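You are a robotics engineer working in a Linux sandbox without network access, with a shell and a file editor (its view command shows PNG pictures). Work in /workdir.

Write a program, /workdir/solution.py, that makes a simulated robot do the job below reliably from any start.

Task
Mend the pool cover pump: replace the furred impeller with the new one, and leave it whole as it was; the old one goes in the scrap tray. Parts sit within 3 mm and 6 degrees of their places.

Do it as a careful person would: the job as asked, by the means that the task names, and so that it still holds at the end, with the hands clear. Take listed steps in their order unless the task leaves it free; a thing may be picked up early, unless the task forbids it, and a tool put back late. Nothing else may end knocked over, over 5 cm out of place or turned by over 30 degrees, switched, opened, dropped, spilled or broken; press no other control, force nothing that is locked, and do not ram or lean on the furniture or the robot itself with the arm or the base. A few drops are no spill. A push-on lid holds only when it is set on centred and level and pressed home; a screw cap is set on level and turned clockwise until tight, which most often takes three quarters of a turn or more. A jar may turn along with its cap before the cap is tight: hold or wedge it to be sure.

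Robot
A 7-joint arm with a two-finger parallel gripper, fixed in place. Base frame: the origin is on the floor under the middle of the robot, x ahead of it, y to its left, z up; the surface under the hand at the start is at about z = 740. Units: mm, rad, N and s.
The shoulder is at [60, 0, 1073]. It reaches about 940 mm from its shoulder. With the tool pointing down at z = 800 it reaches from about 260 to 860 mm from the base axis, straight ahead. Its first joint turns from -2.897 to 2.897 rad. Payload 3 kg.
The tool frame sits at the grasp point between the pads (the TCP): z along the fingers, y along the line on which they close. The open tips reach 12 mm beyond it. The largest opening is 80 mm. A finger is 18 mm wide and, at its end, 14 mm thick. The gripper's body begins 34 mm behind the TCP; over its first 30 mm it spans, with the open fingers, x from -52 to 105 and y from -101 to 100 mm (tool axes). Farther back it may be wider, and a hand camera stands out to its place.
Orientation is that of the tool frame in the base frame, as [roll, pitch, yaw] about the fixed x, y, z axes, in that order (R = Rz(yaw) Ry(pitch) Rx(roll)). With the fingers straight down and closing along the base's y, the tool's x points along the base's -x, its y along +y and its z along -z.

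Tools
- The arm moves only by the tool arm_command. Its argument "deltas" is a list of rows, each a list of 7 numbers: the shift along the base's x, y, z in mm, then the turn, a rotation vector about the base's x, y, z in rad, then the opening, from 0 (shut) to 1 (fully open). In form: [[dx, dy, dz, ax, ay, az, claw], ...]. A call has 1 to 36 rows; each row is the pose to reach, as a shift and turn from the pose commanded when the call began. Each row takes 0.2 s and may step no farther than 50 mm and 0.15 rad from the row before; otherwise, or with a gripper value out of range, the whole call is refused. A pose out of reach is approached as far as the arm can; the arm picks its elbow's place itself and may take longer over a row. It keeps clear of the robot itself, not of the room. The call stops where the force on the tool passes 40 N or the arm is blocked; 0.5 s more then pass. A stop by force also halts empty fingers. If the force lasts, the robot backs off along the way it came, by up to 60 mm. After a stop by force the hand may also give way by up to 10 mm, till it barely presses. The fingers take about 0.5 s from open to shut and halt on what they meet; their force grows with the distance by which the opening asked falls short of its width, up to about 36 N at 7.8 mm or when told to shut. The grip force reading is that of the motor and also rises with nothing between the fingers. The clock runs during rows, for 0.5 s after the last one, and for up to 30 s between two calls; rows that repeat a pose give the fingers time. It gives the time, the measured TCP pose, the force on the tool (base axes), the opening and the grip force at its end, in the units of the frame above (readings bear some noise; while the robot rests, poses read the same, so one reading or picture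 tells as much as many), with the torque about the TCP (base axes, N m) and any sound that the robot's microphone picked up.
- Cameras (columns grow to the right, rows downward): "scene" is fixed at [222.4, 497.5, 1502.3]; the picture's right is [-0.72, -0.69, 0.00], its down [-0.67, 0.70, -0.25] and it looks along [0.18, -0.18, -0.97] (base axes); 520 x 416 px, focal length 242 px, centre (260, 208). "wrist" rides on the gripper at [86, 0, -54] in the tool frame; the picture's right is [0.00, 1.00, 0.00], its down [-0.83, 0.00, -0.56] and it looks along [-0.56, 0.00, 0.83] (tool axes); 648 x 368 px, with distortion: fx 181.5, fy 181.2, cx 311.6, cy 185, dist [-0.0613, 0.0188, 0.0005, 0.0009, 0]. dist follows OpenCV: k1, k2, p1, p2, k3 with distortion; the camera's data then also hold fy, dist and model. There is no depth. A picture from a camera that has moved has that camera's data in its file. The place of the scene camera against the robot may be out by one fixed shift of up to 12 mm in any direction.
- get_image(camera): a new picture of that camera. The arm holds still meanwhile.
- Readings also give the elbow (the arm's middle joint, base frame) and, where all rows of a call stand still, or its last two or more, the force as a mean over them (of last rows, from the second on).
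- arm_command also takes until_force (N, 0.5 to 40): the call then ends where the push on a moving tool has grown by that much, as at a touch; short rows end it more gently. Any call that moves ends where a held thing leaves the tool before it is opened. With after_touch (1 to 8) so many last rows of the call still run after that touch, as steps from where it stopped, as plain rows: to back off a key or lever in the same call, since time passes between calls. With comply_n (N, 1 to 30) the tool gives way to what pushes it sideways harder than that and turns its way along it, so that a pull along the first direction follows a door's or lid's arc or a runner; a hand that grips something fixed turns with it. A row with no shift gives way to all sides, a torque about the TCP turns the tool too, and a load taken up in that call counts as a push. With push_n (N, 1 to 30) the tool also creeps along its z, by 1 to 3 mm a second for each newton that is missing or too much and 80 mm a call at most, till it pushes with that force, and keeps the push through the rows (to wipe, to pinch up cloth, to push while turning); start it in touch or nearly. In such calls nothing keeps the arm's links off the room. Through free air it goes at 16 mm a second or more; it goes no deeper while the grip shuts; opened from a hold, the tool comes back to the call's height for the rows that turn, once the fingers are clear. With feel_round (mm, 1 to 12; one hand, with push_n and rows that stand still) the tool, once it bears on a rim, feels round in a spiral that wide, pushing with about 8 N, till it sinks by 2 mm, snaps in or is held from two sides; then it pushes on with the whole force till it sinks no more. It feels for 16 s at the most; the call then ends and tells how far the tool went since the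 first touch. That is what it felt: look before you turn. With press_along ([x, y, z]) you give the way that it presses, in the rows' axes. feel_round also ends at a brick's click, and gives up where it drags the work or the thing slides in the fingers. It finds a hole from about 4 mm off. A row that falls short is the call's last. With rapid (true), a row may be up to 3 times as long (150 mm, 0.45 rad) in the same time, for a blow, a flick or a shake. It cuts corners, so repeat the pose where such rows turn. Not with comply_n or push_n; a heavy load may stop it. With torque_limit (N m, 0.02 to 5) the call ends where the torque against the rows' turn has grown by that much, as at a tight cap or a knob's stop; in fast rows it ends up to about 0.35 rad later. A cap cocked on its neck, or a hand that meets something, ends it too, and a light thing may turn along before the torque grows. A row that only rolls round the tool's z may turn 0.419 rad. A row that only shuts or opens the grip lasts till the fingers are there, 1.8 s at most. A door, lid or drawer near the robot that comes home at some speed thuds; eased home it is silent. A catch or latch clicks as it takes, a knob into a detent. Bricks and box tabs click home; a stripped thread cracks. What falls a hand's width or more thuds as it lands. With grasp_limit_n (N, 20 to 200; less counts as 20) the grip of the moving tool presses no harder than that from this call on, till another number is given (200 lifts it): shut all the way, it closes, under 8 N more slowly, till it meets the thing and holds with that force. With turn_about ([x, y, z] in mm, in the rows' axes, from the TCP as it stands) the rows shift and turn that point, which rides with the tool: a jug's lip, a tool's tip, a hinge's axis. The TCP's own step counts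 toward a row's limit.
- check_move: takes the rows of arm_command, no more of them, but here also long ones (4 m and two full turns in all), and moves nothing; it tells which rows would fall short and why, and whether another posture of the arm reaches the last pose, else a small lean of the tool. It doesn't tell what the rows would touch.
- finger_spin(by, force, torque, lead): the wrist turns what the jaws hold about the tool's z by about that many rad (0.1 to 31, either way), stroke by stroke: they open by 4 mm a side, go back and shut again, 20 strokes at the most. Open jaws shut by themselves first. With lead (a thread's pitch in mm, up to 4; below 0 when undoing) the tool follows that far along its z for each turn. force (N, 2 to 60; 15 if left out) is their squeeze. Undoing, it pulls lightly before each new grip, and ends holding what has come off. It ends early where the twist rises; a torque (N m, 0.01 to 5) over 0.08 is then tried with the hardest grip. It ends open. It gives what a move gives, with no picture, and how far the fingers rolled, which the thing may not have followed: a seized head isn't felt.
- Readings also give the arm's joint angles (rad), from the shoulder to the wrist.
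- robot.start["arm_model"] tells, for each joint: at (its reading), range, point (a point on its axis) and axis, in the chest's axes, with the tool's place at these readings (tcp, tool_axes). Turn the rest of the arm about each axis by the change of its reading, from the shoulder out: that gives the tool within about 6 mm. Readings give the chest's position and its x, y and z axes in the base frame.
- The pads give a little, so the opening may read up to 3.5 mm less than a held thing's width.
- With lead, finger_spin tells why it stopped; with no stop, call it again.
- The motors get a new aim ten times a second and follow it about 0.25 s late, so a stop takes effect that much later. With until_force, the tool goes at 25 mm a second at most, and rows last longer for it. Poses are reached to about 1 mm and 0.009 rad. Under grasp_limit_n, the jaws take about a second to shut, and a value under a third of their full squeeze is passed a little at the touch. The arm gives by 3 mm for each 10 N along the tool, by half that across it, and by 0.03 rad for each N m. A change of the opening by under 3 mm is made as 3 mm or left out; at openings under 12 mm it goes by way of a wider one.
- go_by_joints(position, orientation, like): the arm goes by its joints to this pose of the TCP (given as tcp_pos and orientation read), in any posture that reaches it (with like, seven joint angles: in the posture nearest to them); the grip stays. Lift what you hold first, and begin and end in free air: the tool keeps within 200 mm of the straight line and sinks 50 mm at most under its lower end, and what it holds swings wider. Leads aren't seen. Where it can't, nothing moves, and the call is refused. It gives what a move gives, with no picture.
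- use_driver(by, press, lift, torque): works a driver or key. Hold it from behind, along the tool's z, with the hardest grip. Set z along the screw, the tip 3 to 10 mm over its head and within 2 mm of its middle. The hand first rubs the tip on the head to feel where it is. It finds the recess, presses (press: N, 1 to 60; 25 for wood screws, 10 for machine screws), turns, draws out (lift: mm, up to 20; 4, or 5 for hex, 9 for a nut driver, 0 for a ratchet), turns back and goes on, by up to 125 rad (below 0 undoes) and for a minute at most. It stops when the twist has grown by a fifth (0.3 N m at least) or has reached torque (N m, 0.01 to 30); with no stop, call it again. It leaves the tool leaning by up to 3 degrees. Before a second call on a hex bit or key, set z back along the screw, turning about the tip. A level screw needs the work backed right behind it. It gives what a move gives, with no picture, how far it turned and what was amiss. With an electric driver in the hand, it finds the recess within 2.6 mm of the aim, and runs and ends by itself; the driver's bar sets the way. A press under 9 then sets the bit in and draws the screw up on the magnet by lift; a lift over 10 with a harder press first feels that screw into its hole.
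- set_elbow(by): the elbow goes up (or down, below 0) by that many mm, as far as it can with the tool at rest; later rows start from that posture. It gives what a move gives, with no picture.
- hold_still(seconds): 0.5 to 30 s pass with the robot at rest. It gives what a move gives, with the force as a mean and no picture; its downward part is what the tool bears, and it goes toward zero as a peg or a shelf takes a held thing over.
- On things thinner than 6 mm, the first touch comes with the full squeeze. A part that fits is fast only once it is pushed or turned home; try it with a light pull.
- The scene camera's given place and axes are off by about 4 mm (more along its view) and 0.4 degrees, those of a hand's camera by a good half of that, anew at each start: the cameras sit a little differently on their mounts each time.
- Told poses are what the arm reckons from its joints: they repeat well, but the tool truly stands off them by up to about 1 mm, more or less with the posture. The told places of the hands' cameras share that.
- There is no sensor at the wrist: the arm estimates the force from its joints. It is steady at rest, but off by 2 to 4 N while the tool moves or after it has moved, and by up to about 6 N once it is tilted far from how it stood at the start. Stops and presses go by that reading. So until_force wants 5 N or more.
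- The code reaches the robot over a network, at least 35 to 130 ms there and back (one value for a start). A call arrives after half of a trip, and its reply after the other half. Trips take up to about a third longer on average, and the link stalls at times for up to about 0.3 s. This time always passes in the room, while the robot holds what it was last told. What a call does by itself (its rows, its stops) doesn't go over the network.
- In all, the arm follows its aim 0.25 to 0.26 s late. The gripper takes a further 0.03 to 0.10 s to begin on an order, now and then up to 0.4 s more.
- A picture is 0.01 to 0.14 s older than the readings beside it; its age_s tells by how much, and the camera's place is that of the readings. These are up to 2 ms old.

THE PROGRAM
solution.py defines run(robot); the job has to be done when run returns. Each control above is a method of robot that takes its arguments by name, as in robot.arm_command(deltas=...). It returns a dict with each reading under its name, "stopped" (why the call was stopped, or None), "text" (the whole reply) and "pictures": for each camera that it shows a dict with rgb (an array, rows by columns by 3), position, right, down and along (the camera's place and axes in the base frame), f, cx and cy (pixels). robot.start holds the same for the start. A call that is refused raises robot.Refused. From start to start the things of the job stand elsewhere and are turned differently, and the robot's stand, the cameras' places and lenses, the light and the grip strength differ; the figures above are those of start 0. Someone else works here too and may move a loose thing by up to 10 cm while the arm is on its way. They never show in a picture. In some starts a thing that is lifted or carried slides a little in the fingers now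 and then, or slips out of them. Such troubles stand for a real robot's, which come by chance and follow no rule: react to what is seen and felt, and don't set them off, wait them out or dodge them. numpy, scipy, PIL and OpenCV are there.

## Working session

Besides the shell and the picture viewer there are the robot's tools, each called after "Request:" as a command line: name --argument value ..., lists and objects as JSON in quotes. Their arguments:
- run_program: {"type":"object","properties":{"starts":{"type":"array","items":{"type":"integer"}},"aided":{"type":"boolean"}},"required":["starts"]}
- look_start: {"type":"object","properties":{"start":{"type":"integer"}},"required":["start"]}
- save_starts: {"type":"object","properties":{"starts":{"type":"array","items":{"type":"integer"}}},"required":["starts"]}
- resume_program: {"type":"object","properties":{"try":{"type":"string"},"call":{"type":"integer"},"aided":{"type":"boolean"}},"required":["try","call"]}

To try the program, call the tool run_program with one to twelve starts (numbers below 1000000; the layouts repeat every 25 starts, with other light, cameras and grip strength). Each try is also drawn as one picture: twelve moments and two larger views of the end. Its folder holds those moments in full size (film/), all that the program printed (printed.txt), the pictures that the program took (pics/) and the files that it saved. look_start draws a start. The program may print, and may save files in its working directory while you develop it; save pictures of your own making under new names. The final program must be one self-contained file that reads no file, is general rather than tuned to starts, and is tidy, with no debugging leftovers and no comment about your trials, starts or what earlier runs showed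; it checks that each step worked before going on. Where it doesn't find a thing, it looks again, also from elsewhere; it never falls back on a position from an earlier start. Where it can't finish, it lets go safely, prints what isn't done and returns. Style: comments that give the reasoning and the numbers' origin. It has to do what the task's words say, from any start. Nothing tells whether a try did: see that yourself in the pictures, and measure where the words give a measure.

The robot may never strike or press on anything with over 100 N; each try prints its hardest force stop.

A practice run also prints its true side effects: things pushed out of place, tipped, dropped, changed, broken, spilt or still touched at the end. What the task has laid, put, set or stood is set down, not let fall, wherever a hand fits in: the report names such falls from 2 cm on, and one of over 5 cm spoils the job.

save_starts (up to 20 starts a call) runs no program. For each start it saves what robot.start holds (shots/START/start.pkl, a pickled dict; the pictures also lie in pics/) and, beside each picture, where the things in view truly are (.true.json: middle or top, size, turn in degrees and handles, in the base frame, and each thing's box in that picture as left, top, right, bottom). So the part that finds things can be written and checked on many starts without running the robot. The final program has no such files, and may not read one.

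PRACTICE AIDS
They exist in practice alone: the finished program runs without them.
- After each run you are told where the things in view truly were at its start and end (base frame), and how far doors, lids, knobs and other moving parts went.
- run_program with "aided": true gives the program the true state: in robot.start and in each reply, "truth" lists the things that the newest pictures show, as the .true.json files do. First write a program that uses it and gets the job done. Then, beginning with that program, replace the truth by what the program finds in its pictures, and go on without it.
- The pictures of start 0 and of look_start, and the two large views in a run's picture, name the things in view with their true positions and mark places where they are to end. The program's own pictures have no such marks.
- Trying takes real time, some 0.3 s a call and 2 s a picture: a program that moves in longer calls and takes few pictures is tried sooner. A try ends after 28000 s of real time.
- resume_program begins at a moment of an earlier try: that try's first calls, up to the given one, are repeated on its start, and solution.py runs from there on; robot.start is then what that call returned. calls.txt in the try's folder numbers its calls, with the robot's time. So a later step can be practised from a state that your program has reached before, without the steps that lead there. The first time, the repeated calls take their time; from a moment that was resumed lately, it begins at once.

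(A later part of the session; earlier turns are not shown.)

```bash
cd /workdir; awk '$1>252 && $1<372' runs/034_start0/log.txt | grep -v "keep pump" | cut -c1-165; echo; awk '$1>318 && $1<470' runs/034_start7/log.txt | grep -v "keep pump" | cut -c1-165 | head -50
```

```text
 253.0 DROP (slide) chamber 24 gap 57.0 -> 49.7
 255.0 !! #137 lift Mishap('the part has slipped')
 260.9  v32 hold [-0.8 -0.8 20.3] foam p[418.9 459.5 820.1] tilt0 yaw4 ERR[ 1.9  1.5 -1.2] true tilt 0 yaw 2.0 gap 49.7
 260.9 FIND bare chamber
 274.7  v35 keep bare chamber p[418.1 459.2 740.4] tilt0 yaw-0 ERR[1.3 0.3 0.4] true tilt 0 yaw 4.0
 281.7  v36 hold [-1.2 -1.1 20.6] foam p[523.5 311.8 775.7] tilt0 yaw-14 ERR[ 2.4  0.8 -1.6] true tilt 0 yaw -17.0 gap 49.7
 284.6    #152 stopped in row 8: TOUCH [] z 759.1 F [0.5, -0.3, -0.5] gap 49.7
 289.6  v37 keep foam p[522.2 309.8 738.3] tilt1 yaw-14 ERR[ 1.4  0.8 -1. ] true tilt 0 yaw -16.0
 289.6 HANDLE #155 bare chamber pump 
 289.6  plan bare chamber [418.4 459.5 768. ] az-20 l0 w 57 79 -> pump 0 [442.4 643.8 856.2] az-16 l0
 294.5  v38 keep bare chamber p[417.8 458.9 741. ] tilt1 yaw-0 ERR[ 0.6 -0.3  0.9] true tilt 0 yaw 4.0
 294.5  plan bare chamber [418.1 459.1 768. ] az-20 l0 w 57 79 -> pump 0 [442.4 643.8 856.2] az-16 l-0
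 301.4  v39 keep bare chamber p[417.7 458.6 741.5] tilt1 yaw-0 ERR[ 1.1 -0.2  1.5] true tilt 0 yaw 4.0
 304.3  picked bare chamber [-0.5  0.1 27.8] gap 56.3
 311.2  v40 hold [ 0.3 -1.6 26.1] bare chamber p[443.1 642.5 905.1] tilt0 yaw12 ERR[ 1.4 -0.4  2.1] true tilt 0 yaw 15.0 gap 56.3
 313.3  v41 hold [ 0.6 -1.5 25.4] bare chamber p[442.1 643.3 875. ] tilt0 yaw12 ERR[ 0.9 -0.7  2. ] true tilt 0 yaw 14.0 gap 56.3
 318.0    #174 stopped in row 6: TOUCH [] z 859.8 F [0.2, -1.1, 1.0] gap 56.3
 319.7    #175 stopped in row 4: TOUCH [] z 857.3 F [0.5, -1.9, 1.6] gap 56.3
 321.1    #176 stopped in row 2: TOUCH [] z 857.3 F [0.4, -2.4, 1.4] gap 56.3
 322.1  v42 hold [ 0.7 -1.1 25.9] bare chamber p[441.8 643.5 831.4] tilt0 yaw12 ERR[ 0.8 -0.4  2.4] true tilt 0 yaw 14.0 gap 56.3
 325.5    #181  ['heard: snap'] z 855.9 F [-7.4, -15.7, 20.8] gap 56.3
 328.3  is_in True foot [-0.6 -0.8  1.5] F [-1.2, -5.7, 1.3]
 331.5  v43 keep bare chamber p[442.4 643.6 829.2] tilt1 yaw12 ERR[1.2 0.3 1.2] true tilt 0 yaw 14.0
 331.5 HANDLE #185 foam pump 
 331.5  plan foam [521.7 309.3 757. ] az0 l10 w 49 71 -> pump 0 [442.3 643.9 877.4] az-1 l10
 337.9  v44 keep foam p[522.5 309.8 738.7] tilt1 yaw-14 ERR[ 1.7  1.  -0.6] true tilt 0 yaw -16.0
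 337.9  plan foam [522.1 309.5 757. ] az0 l10 w 49 71 -> pump 0 [442.3 643.9 877.4] az-1 l10
 344.1  v45 keep foam p[522.7 309.9 739.4] tilt1 yaw-14 ERR[1.8 1.  0. ] true tilt 0 yaw -16.0
 347.3 !! #195 grasp Mishap("the fingers didn't close on the foam as they should")
 354.0 HANDLE #198 foam pump 
 354.0  plan foam [522.2 309.6 757. ] az20 l10 w 49 71 -> pump 0 [442.3 643.9 877.4] az19 l10
 356.5  v46 keep foam p[435.2 352.5 738.8] tilt1 yaw-14 ERR[ 1.1  1.6 -0.5] true tilt 0 yaw -18.0
 356.5  plan foam [435.6 351.5 757. ] az-0 l5 w 49 71 -> pump 0 [442.3 643.9 877.4] az8 l5
 360.2  v47 keep foam p[435.8 352.2 738.4] tilt0 yaw-14 ERR[ 1.9  1.2 -0.9] true tilt 0 yaw -18.0
 360.2  plan foam [435.2 351.5 757. ] az0 l5 w 49 71 -> pump 0 [442.3 643.9 877.4] az9 l5
 366.5  v48 keep foam p[435.7 352.  739.3] tilt1 yaw-14 ERR[1.8 1.1 0. ] true tilt 0 yaw -18.0
 370.9 !! #212 grasp Mishap("the fingers didn't close on the foam as they should")

 319.6  v40 keep foam p[278.9 532.9 738.1] tilt1 yaw1 ERR[-0.   2.2 -1.2] true tilt 0 yaw 8.0
 319.6  plan foam [278.5 532.2 757. ] az-0 l10 w 49 71 -> pump 0 [611.2 568.5 877.1] az-1 l10
 325.9  v41 keep foam p[278.7 533.1 738.9] tilt1 yaw1 ERR[-0.2  2.2 -0.4] true tilt 0 yaw 8.0
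 328.4  picked foam [ 3.1 -0.4 16.8] gap 29.6
 337.7  v42 hold [20.8  2.3 14.5] foam p[596.7 557.4 911.7] tilt51 yaw-22 ERR[-5.2 -2.8 -5.3] true tilt 0 yaw -15.0 gap 29.3
 340.9  v43 hold [-8.9 -1.  28. ] foam p[629.1 581.7 898.6] tilt12 yaw-21 ERR[10.7  8.4 -8.9] true tilt 0 yaw -15.0 gap 29.3
 346.9    #186 stopped in row 7: TOUCH [] z 904.7 F [0.7, 0.5, 2.9] gap 29.3
 349.1    #187 stopped in row 4: TOUCH [] z 904.6 F [0.8, 0.4, 3.2] gap 29.3
 350.4  v44 hold [-9.2 -1.5 26.9] foam p[612.1 567.7 879.8] tilt13 yaw-21 ERR[11.7  7.3 -8.8] true tilt 1 yaw -15.0 gap 29.3
 350.4  is_in True foot [ 1.2 -0.7 19.7] F [0.8, 0.4, 3.2]
 350.4    #189  ['heard: thud'] z 904.6 F [0.9, 0.1, 2.6] gap 69.5
 353.6  v45 NOT CONFIRMED foam foam p[612.5 567.4 879.9] tilt13 yaw-21 ERR[ 32.1 160.1 133.3] true tilt 162 yaw 80.0
 353.6 FIND foam
 375.7  v49 keep foam p[581.8 403.2 746.2] tilt18 yaw140 ERR[ 0.   0.9 -0.7] true tilt 162 yaw 80.0
 375.7 HANDLE #204 foam pump 
 375.7  plan foam [578.1 406.9 762.4] az97 l0 w 49 71 -> pump 0 [611.3 568.1 877.2] az-50 l18
 387.5  v50 keep foam p[581.4 403.1 745.7] tilt18 yaw140 ERR[-0.3  0.9 -1.2] true tilt 162 yaw 80.0
 387.5  plan foam [577.8 406.8 761.9] az96 l0 w 49 71 -> pump 0 [611.3 568.1 877.2] az-51 l18
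 393.5  v51 keep foam p[581.4 403.3 746. ] tilt17 yaw140 ERR[-0.2  0.9 -0.9] true tilt 162 yaw 80.0
 395.2  picked foam [ 5.2 -0.3 16.3] gap 31.2
 405.3  v52 hold [ 2.2 -3.3 17.5] foam p[614.7 564.9 913.3] tilt1 yaw1 ERR[ 4.5 -4.2 -2. ] true tilt 180 yaw -65.0 gap 29.6
 406.9  v53 hold [ 2.7 -1.7 17.2] foam p[610.8 569.5 905.8] tilt0 yaw1 ERR[ 3.9 -1.4 -1.5] true tilt 179 yaw -65.0 gap 29.6
 409.6    #223 stopped in row 7: TOUCH [] z 903.3 F [1.1, 0.2, 1.3] gap 29.6
 411.5    #224 stopped in row 3: TOUCH [] z 903.3 F [1.7, 0.2, 0.8] gap 29.6
 412.6  v54 hold [ 1.5 -3.3 17.6] foam p[613.6 567.3 886. ] tilt0 yaw1 ERR[ 5.6 -3.6 -2.3] true tilt 180 yaw -65.0 gap 29.6
 412.6  is_in False foot [ 1.9 -1.1 25.9] F [1.7, 0.2, 0.8]
 414.2  v55 hold [ 1.5 -3.3 17.6] foam p[612.6 567.  906.1] tilt0 yaw1 ERR[ 5.7 -3.9 -2.2] true tilt 180 yaw -65.0 gap 29.6
 418.8    #230 stopped in row 7: TOUCH [] z 903.1 F [0.8, 0.0, 1.0] gap 29.6
 420.9    #231 stopped in row 3: TOUCH [] z 903.1 F [0.6, 0.3, 0.4] gap 29.6
 422.0  v56 hold [-0.5 -3.3 20.1] foam p[614.8 567.7 884. ] tilt0 yaw1 ERR[ 7.8 -4.3 -4.3] true tilt 180 yaw -65.0 gap 29.6
 422.0  is_in False foot [ 2.8 -0.5 24.1] F [0.6, 0.3, 0.4]
 423.6  v57 hold [-0.5 -3.3 20.1] foam p[614.8 567.7 906. ] tilt0 yaw1 ERR[ 7.7 -4.3 -4.3] true tilt 179 yaw -65.0 gap 29.6
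 428.2    #237 stopped in row 7: TOUCH [] z 903.0 F [0.6, 1.2, 2.3] gap 29.6
 430.3    #238 stopped in row 3: TOUCH [] z 903.0 F [0.3, 1.4, 2.3] gap 29.6
 431.4  v58 hold [-4.1 -2.7 22. ] foam p[617.4 567.9 883.1] tilt6 yaw1 ERR[11.2 -4.4 -5.2] true tilt 180 yaw -65.0 gap 29.6
 431.4  is_in False foot [ 5.4 -0.3 23.1] F [0.3, 1.4, 2.3]
 433.2  v59 hold [-2.9 -2.6 21.4] foam p[616.4 568.1 905.6] tilt6 yaw1 ERR[ 9.2 -4.2 -4.8] true tilt 180 yaw -65.0 gap 29.6
 435.8    #244 stopped in row 8: TOUCH [] z 903.0 F [1.8, 2.0, 1.3] gap 29.6
 437.9    #245 stopped in row 3: TOUCH [] z 902.9 F [1.8, 1.7, 1.1] gap 29.6
 439.1  v60 hold [-5.9 -2.7 22.6] foam p[613.8 567.9 882.9] tilt6 yaw1 ERR[12.6 -4.5 -5.4] true tilt 180 yaw -65.0 gap 29.6
 439.1  is_in False foot [ 2.2 -0.3 23. ] F [1.8, 1.7, 1.1]
 440.9  v61 hold [-3.4 -2.5 21.2] foam p[611.  568.8 907. ] tilt6 yaw1 ERR[ 9.7 -3.5 -4.4] true tilt 180 yaw -65.0 gap 29.6
 443.4    #251 stopped in row 8: TOUCH [] z 902.1 F [2.0, 1.4, 1.1] gap 29.6
 445.5    #252 stopped in row 3: TOUCH [] z 902.1 F [1.6, 1.2, 1.2] gap 29.6
 446.6  v62 hold [-2.5 -3.5 20.3] foam p[611.  568.6 883.4] tilt6 yaw1 ERR[ 8.8 -4.7 -4.9] true tilt 180 yaw -65.0 gap 29.6
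 446.6  is_in False foot [-0.7  0.3 23.3] F [1.6, 1.2, 1.2]
 448.4  v63 hold [-7.2 -3.1 24. ] foam p[617.  569.4 903.5] tilt11 yaw2 ERR[13.8 -5.6 -7. ] true tilt 180 yaw -65.0 gap 29.6
 453.2    #258 stopped in row 7: TOUCH [] z 902.1 F [1.9, 1.5, 1.6] gap 29.6
 455.3    #259 stopped in row 2: TOUCH [] z 902.0 F [2.0, 1.8, 1.5] gap 29.6
 456.4  v64 hold [-8.  -2.4 24.2] foam p[612.4 567.1 881.2] tilt11 yaw2 ERR[14.2 -5.  -7.4] true tilt 180 yaw -65.0 gap 29.6
```

```bash
cd /workdir; wc -l src/*; cat src/a_model.py
```

```text
  241 src/a_model.py
   95 src/b_view.py
   96 src/c_fit.py
  146 src/d_search.py
  213 src/e_arm.py
  260 src/f_world.py
  550 src/g_job.py
 1601 total
"""Mend the pool cover pump: swap the furred impeller for the new one and close the pump again.

The cage and the chamber (which keeps its foam) are pulled off and parked, the old impeller is set in the scrap
tray, the new one is lowered into the well, and chamber and cage are pressed home again. Every thing is modelled
by a few drums and blocks. The same models serve to find it in the hand camera's pictures and to keep the hand
clear of it. Units: mm, rad, N; places are in the base frame.
"""
import contextlib
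import itertools
import math
from collections import namedtuple
from functools import cached_property, lru_cache, partial

import cv2
import numpy as np
from scipy.spatial.transform import Rotation

X, Y, Z = np.eye(3)
rad = math.radians
norm = np.linalg.norm


def turn(axis, angle=1.0):
    return Rotation.from_rotvec(np.asarray(axis, float) * angle).as_matrix()


def unit(v):
    return v / np.maximum(norm(v, axis=-1, keepdims=True), 1e-9)


def flat(v):
    return np.array([v[0], v[1], 0.0])


def bearing(v):
    return math.atan2(v[1], v[0])


def heading(angle):
    return np.array([math.cos(angle), math.sin(angle), 0.0])


def wrap(angle, period=2 * math.pi):
    return (angle + period / 2) % period - period / 2


# ------------------------------------------------------------------ shapes
TABLE_Z = 740.0  # as the robot's data give it
# Materials. TABLE also stands for any other background; MASK hides what is behind it and is itself not read.
TABLE, BLACK, BLUE, CYAN, RED, ORANGE, BROWN, RUST, WHITE, GREY, MASK = range(11)

Solid = namedtuple('Solid', 'colour round half centre axes')


def drum(colour, width, z0, z1, axes=np.eye(3), at=np.zeros(3)):
    return Solid(colour, True, np.array([width, width, z1 - z0]) / 2, at + axes @ Z * (z0 + z1) / 2, axes)


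def block(colour, length, width, z0, z1, axes=np.eye(3), at=np.zeros(3)):
    return Solid(colour, False, np.array([length, width, z1 - z0]) / 2, at + axes @ Z * (z0 + z1) / 2, axes)


def outline(solid, eye, spacing):
    """Points and tangents on a solid's edges and on its contour as seen from eye, all in its own axes."""
    def line(a, b):
        count = max(2, int(norm(b - a) / spacing))
        share = (np.arange(count)[:, None] + 0.5) / count
        return a + share * (b - a), np.tile(unit(b - a), (count, 1))

    half, pieces = solid.half, []
    if solid.round:
        angle = np.linspace(0, 2 * math.pi, max(12, int(2 * math.pi * half[0] / spacing)), endpoint=False)
        ring = np.stack([np.cos(angle), np.sin(angle), 0 * angle], axis=1)
        pieces += [(ring * half[0] + s * half[2] * Z, np.cross(Z, ring)) for s in (-1, 1)]
        away = math.hypot(eye[0], eye[1])
        for s in (-1, 1) if away > half[0] else ():
            side = heading(bearing(eye) + s * math.acos(half[0] / away)) * half[0]
            pieces.append(line(side - half[2] * Z, side + half[2] * Z))
    else:
        for k in range(3):
            for s, t in ((-1, -1), (-1, 1), (1, -1), (1, 1)):
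                pieces.append(line(half * np.roll([-1, s, t], k), half * np.roll([1, s, t], k)))
    return np.vstack([p for p, _ in pieces]), np.vstack([t for _, t in pieces])


class Shape:
    def __init__(self, *solids):
        self.solids = solids
        self.edges = np.vstack([s.centre + outline(s, 1e4 * X, 3)[0] @ s.axes.T for s in solids])
        self.centre = (self.edges.min(axis=0) + self.edges.max(axis=0)) / 2
        self.radius = norm(self.edges - self.centre, axis=1).max() + 2


def impeller(wheel, magnet):
    vanes = [block(wheel, 41.6, 1.6, 41, 52, turn(Z, rad(a))) for a in (0, 60, 120)]
    return Shape(drum(magnet, 19, 0.5, 38), drum(wheel, 42, 40, 41.5), drum(wheel, 11.5, 38, 60.5), *vanes)


# Sizes are those of the outlines in close pictures, so rounded edges make a few of them a little small.
# Each shape stands on its origin, with z up.
SLOPE = turn(Y, rad(25))  # the leaflet leans back by this much
FACING = SLOPE @ turn(Y, rad(-90))
SHAPES = {
    # Base plate, motor box, round housing, collar, outlet.
    'pump': Shape(block(BLACK, 115, 115, 6.5, 7.5), block(BLUE, 87, 87, 12, 49), drum(BLUE, 85.6, 49, 87),
                  drum(BLACK, 50, 87, 93.5), drum(BLACK, 17, 42, 76, turn(Y, rad(90)), 68 * Z)),
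    'cage': Shape(drum(BLACK, 65, 0, 66), drum(BLACK, 21.5, 66, 84)),
    'chamber': Shape(drum(GREY, 58, 0.5, 31), drum(CYAN, 49.7, 32, 57.5), drum(GREY, 24, 57.5, 59.5)),
    # The foam sits loose round the chamber's spout, so a slip can part the two.
    'bare chamber': Shape(drum(GREY, 58, 0.5, 31), drum(GREY, 24, 31, 59.5), drum(BLACK, 17, 59.5, 59.7)),
    'foam': Shape(drum(CYAN, 49.7, 0, 25.5)),
    'old impeller': impeller(BROWN, RUST),
    'new impeller': impeller(WHITE, BLACK),
    'tray': Shape(block(RED, 126, 106, 2, 4), *(block(RED, 2, 104, 2, 25, at=s * 63.5 * X) for s in (-1, 1)),
                  *(block(RED, 124, 2, 2, 25, at=s * 53.5 * Y) for s in (-1, 1))),
    'holder': Shape(block(ORANGE, 70, 70, 0, 9.5), drum(ORANGE, 34, 9.5, 32)),
    # The leaflet is found by its print of the pump from above. Its other prints would pass for parts, hence the mask.
    'print': Shape(drum(BLACK, 57, 0.2, 0.3, FACING, 64 * SLOPE[:, 2]),
                   block(BLUE, 82, 82, 0.1, 0.2, FACING, 64 * SLOPE[:, 2]),
                   block(BLACK, 103, 103, 0, 0.1, FACING, 64 * SLOPE[:, 2])),
    'leaflet': Shape(block(MASK, 8, 440, 0, 310, SLOPE, 119 * Y)),
}
FIXTURES = ('pump', 'tray', 'holder', 'print')
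UPPER_ARM, FOREARM, WRIST_OFFSET, TOOL_LENGTH = 327, 393, 88, 207  # as in the robot's arm model


def fingers(gap):
    """In the tool frame: each has a pad, and a shank that slants outward behind it."""
    for side in (-1, 1):
        yield block(MASK, 18, 14, -8, 12, at=side * (gap / 2 + 7) * Y)
        yield block(MASK, 20, 16, -48, 0, turn(X, side * rad(28)), side * (gap / 2 + 8.5) * Y + 2 * Z)


@lru_cache(maxsize=None)
def hand_in_sight(gap):
    return Shape(block(MASK, 70, 204, -70, -34, at=-17 * X), *fingers(gap - 1))


@lru_cache(maxsize=None)
def hand_bulk(gap, inward):
    """Body and camera as the robot's data give them, with some room to spare, and the arm's last two joints.

    The sixth joint stands out toward the shoulder: that is inward degrees round from the tool's x.
    """
    return Shape(block(MASK, 94, 212, -100, -34, at=-9 * X), block(MASK, 72, 100, -100, -39, at=73 * X),
                 drum(MASK, 140, -260, -100), *fingers(gap),
                 drum(MASK, 128, -100, 100, turn(Z, rad(inward)) @ turn(X, rad(90)),
                      WRIST_OFFSET * heading(rad(inward)) - TOOL_LENGTH * Z))


class Thing:
    """A shape with its origin at p and its axes R."""

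    def __init__(self, name, p, R=np.eye(3), shape=None):
        self.name, self.p, self.R, self.shape = name, np.array(p, float), R, shape or SHAPES[name]

    def copy(self):
        return Thing(self.name, self.p, self.R, self.shape)

    def at(self, height):
        return self.p + height * self.R[:, 2]

    @property
    def middle(self):
        return self.p + self.R @ self.shape.centre

    @property
    def tilt(self):
        return math.acos(np.clip(self.R[2, 2], -1, 1))

    @property
    def yaw(self):
        return math.atan2(self.R[1, 0] - self.R[0, 1], self.R[0, 0] + self.R[1, 1])

    @property
    def edges(self):
        return self.p + self.shape.edges @ self.R.T

    @property
    def lowest(self):
        return self.p[2] + (self.shape.edges @ self.R[2]).min()

    def solids(self):
        """Each solid with its middle and axes in the base frame."""
        return [(s, self.p + self.R @ s.centre, self.R @ s.axes) for s in self.shape.solids]

    def distance(self, points):
        """How far each point is from the thing; 0 inside."""
        least = np.inf
        for solid, centre, axes in self.solids():
            local = np.abs((points - centre) @ axes)
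            if solid.round:
                local[:, 0], local[:, 1] = np.hypot(local[:, 0], local[:, 1]), 0
            least = np.minimum(least, norm(np.maximum(local - solid.half, 0), axis=1))
        return least

    def clears(self, other, margin):
        if norm(self.middle - other.middle) > self.shape.radius + other.shape.radius + margin:
            return True
        return other.distance(self.edges).min() >= margin and self.distance(other.edges).min() >= margin


def entry_depth(solid, origin, rays):
    """How far each ray (in the solid's axes) runs till it enters the solid; inf if it misses."""
    rays = np.where(np.abs(rays) < 1e-9, 1e-9, rays)
    a, b = (-solid.half - origin) / rays, (solid.half - origin) / rays
    near, far = np.minimum(a, b), np.maximum(a, b)
    if solid.round:
        square = rays[:, 0] ** 2 + rays[:, 1] ** 2
        closest = -(rays[:, :2] @ origin[:2]) / square
        chord = closest ** 2 - (origin[:2] @ origin[:2] - solid.half[0] ** 2) / square
        root = np.sqrt(np.maximum(chord, 0))
        near = np.maximum(closest - root, near[:, 2])
        far = np.where(chord > 0, np.minimum(closest + root, far[:, 2]), -1)
    else:
        near, far = near.max(axis=1), far.min(axis=1)
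    return np.where((near < far) & (near > 0), near, np.inf)


def cast(things, origin, rays):
    """What each unit ray meets first: its depth, its colour and the id of that solid."""
    depth, colour, owner = np.full(len(rays), np.inf), np.full(len(rays), TABLE), np.zeros(len(rays), np.int64)
    for thing in things:
        to = thing.middle - origin
        some = np.flatnonzero(to @ to - np.maximum(rays @ to, 0) ** 2 < thing.shape.radius ** 2)
        for solid, centre, axes in thing.solids() if len(some) else ():
            found = entry_depth(solid, (origin - centre) @ axes, rays[some] @ axes)
            nearer = found < depth[some]
            hit = some[nearer]
            depth[hit], colour[hit], owner[hit] = found[nearer], solid.colour, id(solid)
    return depth, colour, owner


def ground(things, places):
    """The height of the table, or of the fixture that stands there, at each of these places."""
    heights = np.full(len(places), TABLE_Z)
    for thing in things:
        if thing.name in FIXTURES:
            sky = thing.p + 1e5 * Z  # rays from this far up are as good as plumb lines
            heights = np.maximum(heights, sky[2] - cast([thing], sky, unit(np.c_[places[:, :2], heights] - sky))[0])
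    return heights
```

```bash
cd /workdir; cat src/e_arm.py
```

```text
# ------------------------------------------------------------------ the arm
SHOULDER = np.array([60.0, 0.0, 1073.0])
CAMERA = np.array([86.0, 0.0, -54.0])  # in the tool frame
DOWN = np.diag([-1.0, 1.0, -1.0])  # the tool's axes when it points straight down
FULL_OPENING = 80.0
SHUT = 4.0  # nothing that the fingers are meant to hold is thinner


class Mishap(Exception):
    """A step went wrong; look again and have another go."""


class Stuck(Exception):
    """The job can't be finished."""


def outward(p):
    return bearing(p - SHOULDER)


def unwound(az, p):
    """az as the last joint can take it at p: its range is centred 45 degrees left of the outward direction."""
    return outward(p) + rad(45) + wrap(az - outward(p) - rad(45))


class Pose(namedtuple('Pose', 'p az lean roll', defaults=[0.0, 0.0])):
    """A tool pose. The camera looks along az, lean swings the fingers that way, and roll swings them to the left."""

    @property
    def R(self):
        return Rotation.from_euler('ZYX', (self.az, -self.lean, self.roll)).as_matrix() @ DOWN

    def shifted(self, by):
        return self._replace(p=self.p + by)

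    def at_height(self, z):
        return self._replace(p=flat(self.p) + z * Z)

    def towards(self, other, share):
        return Pose(*(a + (b - a) * share for a, b in zip(self, other)))

    def swing_to(self, other):
        return sum(abs(b - a) for a, b in zip(self[1:], other[1:]))

    def hand(self, gap):
        R = self.R
        inward = 15 * round(bearing((SHOULDER - self.p) @ R) / rad(15))
        return Thing('hand', self.p, R, hand_bulk(round(gap), inward))

    def is_like(self, other):
        return norm(flat(self.p - other.p)) < 15 and self.swing_to(other) < rad(20)

    def in_reach(self):
        """Whether the joints allow this pose with room to spare, with the elbow up."""
        axis, out = self.R[:, 2], heading(outward(self.p))
        flange = self.p - TOOL_LENGTH * axis - SHOULDER
        wrist = flange - WRIST_OFFSET * unit(flange - axis * (flange @ axis))
        stretch = norm(wrist)
        if not 300 < stretch < UPPER_ARM + FOREARM - 20:
            return False
        # The forearm's axis is 12 degrees off its line. Where the tool points nearly along it or beyond it,
        # the wrist flips over, and then runs into its limits.
        forearm = (math.asin(wrist[2] / stretch) - rad(12)
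                   - math.acos((stretch ** 2 + FOREARM ** 2 - UPPER_ARM ** 2) / (2 * stretch * FOREARM)))
        bend, aside = wrap(forearm - math.atan2(axis[2], axis @ out)), math.asin(abs(axis @ np.cross(Z, out)))
        return ((bend > rad(6) or aside > rad(15) and bend > -aside)
                and abs(self.az - outward(self.p) - rad(45)) < rad(155))


def within_reach(pose):
    """The pose, drawn in toward the shoulder if the arm would be stretched too far for it."""
    while norm(flat(pose.p - SHOULDER)) > 700 and not pose.in_reach():
        pose = pose.shifted(-10 * heading(outward(pose.p)))
    return pose


def legs(start, goal):
    """Pairs of poses that lead to goal. A hand that leans far is righted on the way, so that the wrist can't flip."""
    corners = [start, goal]
    if norm(flat(goal.p - start.p)) > 60 or abs(goal.az - start.az) > rad(15):
        corners[1:1] = [within_reach(Pose(pose.p, pose.az, np.clip(pose.lean, rad(-11), rad(11)))) for pose in corners]
    return zip(corners, corners[1:])


def extent(a, b):
    """About how far the hand's parts move sideways between two poses."""
    return norm(flat(b.p - a.p)) + 120 * a.swing_to(b)


class Arm:
    """The robot's moves in terms of poses, and its latest readings."""

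    def __init__(self, robot):
        self.robot, self.state = robot, robot.start
        self.opening = self.gap

    @property
    def p(self):
        return np.array(self.state['tcp_pos'], float)

    @property
    def R(self):
        return Rotation.from_euler('xyz', self.state['orientation']).as_matrix()

    @property
    def pose(self):
        az, pitch, roll = Rotation.from_matrix(self.R @ DOWN).as_euler('ZYX')
        return Pose(self.p, unwound(az, self.p), -pitch, roll)

    @property
    def gap(self):
        return float(self.state['finger_gap'])

    @property
    def push(self):
        """How hard the tool presses down; below 0 when it pulls up."""
        return self.state['ft_force'][2]

    def heard(self, sound):
        return any('heard' in line and sound in line for line in self.state['text'].splitlines())

    def row(self, shift, rotation=(0, 0, 0)):
        return [float(value) for value in (*shift, *rotation, min(self.opening / FULL_OPENING, 1))]

    def rows(self, poses):
        rows, last = [], np.zeros(3)
        for pose in poses:
            short = Rotation.from_matrix(pose.R @ self.R.T).as_rotvec()
            # Past a half turn, keep going the same way round.
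            last = min(short, short - 2 * math.pi * unit(short), key=lambda rotation: norm(rotation - last))
            rows.append(self.row(pose.p - self.p, last))
        return rows

    def send(self, rows, **limits):
        """Run the rows; False if the call was cut short."""
        before = self.gap
        self.state = self.robot.arm_command(deltas=rows, **limits)
        # The pads give by up to 3.5 mm; the least step between two widths of a part is 8 mm (chamber to foam).
        if self.opening == 0 and self.gap < before - 6:
            raise Mishap("the part has slipped")
        return not self.state['stopped']

    def follow(self, way, step, **limits):
        """Go through these poses by at most step mm and 0.12 rad a row; False if something stopped the tool."""
        poses = []
        for a, b in zip([self.pose, *way], way):
            count = math.ceil(max(norm(b.p - a.p) / step, a.swing_to(b) / 0.12, 0.1))
            poses += [a.towards(b, (k + 1) / count) for k in range(count)]
        # 24 rows stay under a half turn.
        return all(self.send(self.rows(poses[k:k + 24]), **limits) for k in range(0, len(poses), 24))

    def move(self, *way, step=40):
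        if not self.follow(way, step) or norm(self.p - way[-1].p) > 6:
            raise Mishap(f"the arm didn't get there ({self.state['stopped'] or 'out of reach'})")

    def lower(self, z, beyond=0, force=6):
        """Go down to z and that much beyond, the last of the way slowly; False if the tool touched something."""
        goal, stop = self.pose.at_height(z - beyond), np.inf
        while True:
            if ((self.p[2] < z + 14 or self.follow([goal.at_height(z + 10)], 4.5, until_force=force))
                    and self.follow([goal], 2, until_force=force)):
                return True
            # The force reading wanders by some newtons, so an early stop counts only if it comes twice at one height.
            if self.p[2] < z + 2 or self.p[2] > stop - 1.5:
                return False
            stop = self.p[2]

    def nudge(self, up):
        """Shift the commanded height, whatever the arm has given way by."""
        count = max(math.ceil(abs(up) / 2), 1)
        return self.send([self.row(up * Z * (k + 1) / count) for k in range(count)])

    def press(self, limit):
        """Push down in short steps till something snaps in or the force is at limit, and ease off; True on a snap."""
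        start, asked, free = self.p[2], 0.0, True
        while free and not self.heard('snap') and self.push < limit and asked < 40:
            step = 3 if self.push < limit - 8 else 1.5
            asked += step
            free = self.nudge(-step)
        snapped = self.heard('snap')
        if free and asked:
            self.nudge(asked - (start - self.p[2]))
        return snapped

    def open_to(self, opening):
        self.opening = opening
        self.state = self.robot.arm_command(deltas=[self.row((0, 0, 0))] * 3)

    def wait(self, seconds):
        self.state = self.robot.hold_still(seconds=seconds)

    def can_pass(self, poses):
        """Ask the robot whether it can go through these poses, in steps short enough to turn the right way round."""
        path = []
        for start, goal in zip([self.pose, *poses], poses):
            for a, b in legs(start, goal):
                count = math.ceil((a.swing_to(b) + norm(b.p - a.p) / 400) / 0.9)
                path += [a.towards(b, (k + 1) / count) for k in range(count)]
        try:
            return 'fall short' not in self.robot.check_move(deltas=self.rows(path))['text']
        except self.robot.Refused:
            return False

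    def unflip(self):
        """Should the wrist have flipped over all the same, rise and go by the joints to the usual posture."""
        if abs(self.state['joint angles'][4]) > 2.5:
            way = outward(self.p)
            self.follow([Pose(self.p + 150 * Z, way, rad(45))], 20)
            goal = Pose(flat(SHOULDER) + 450 * heading(way) + 1100 * Z, way)
            self.state = self.robot.go_by_joints(position=goal.p.tolist(), like=[way, -0.3, 0, 2.3, 0, 1, 0],
                                                 orientation=Rotation.from_matrix(goal.R).as_euler('xyz').tolist())
```

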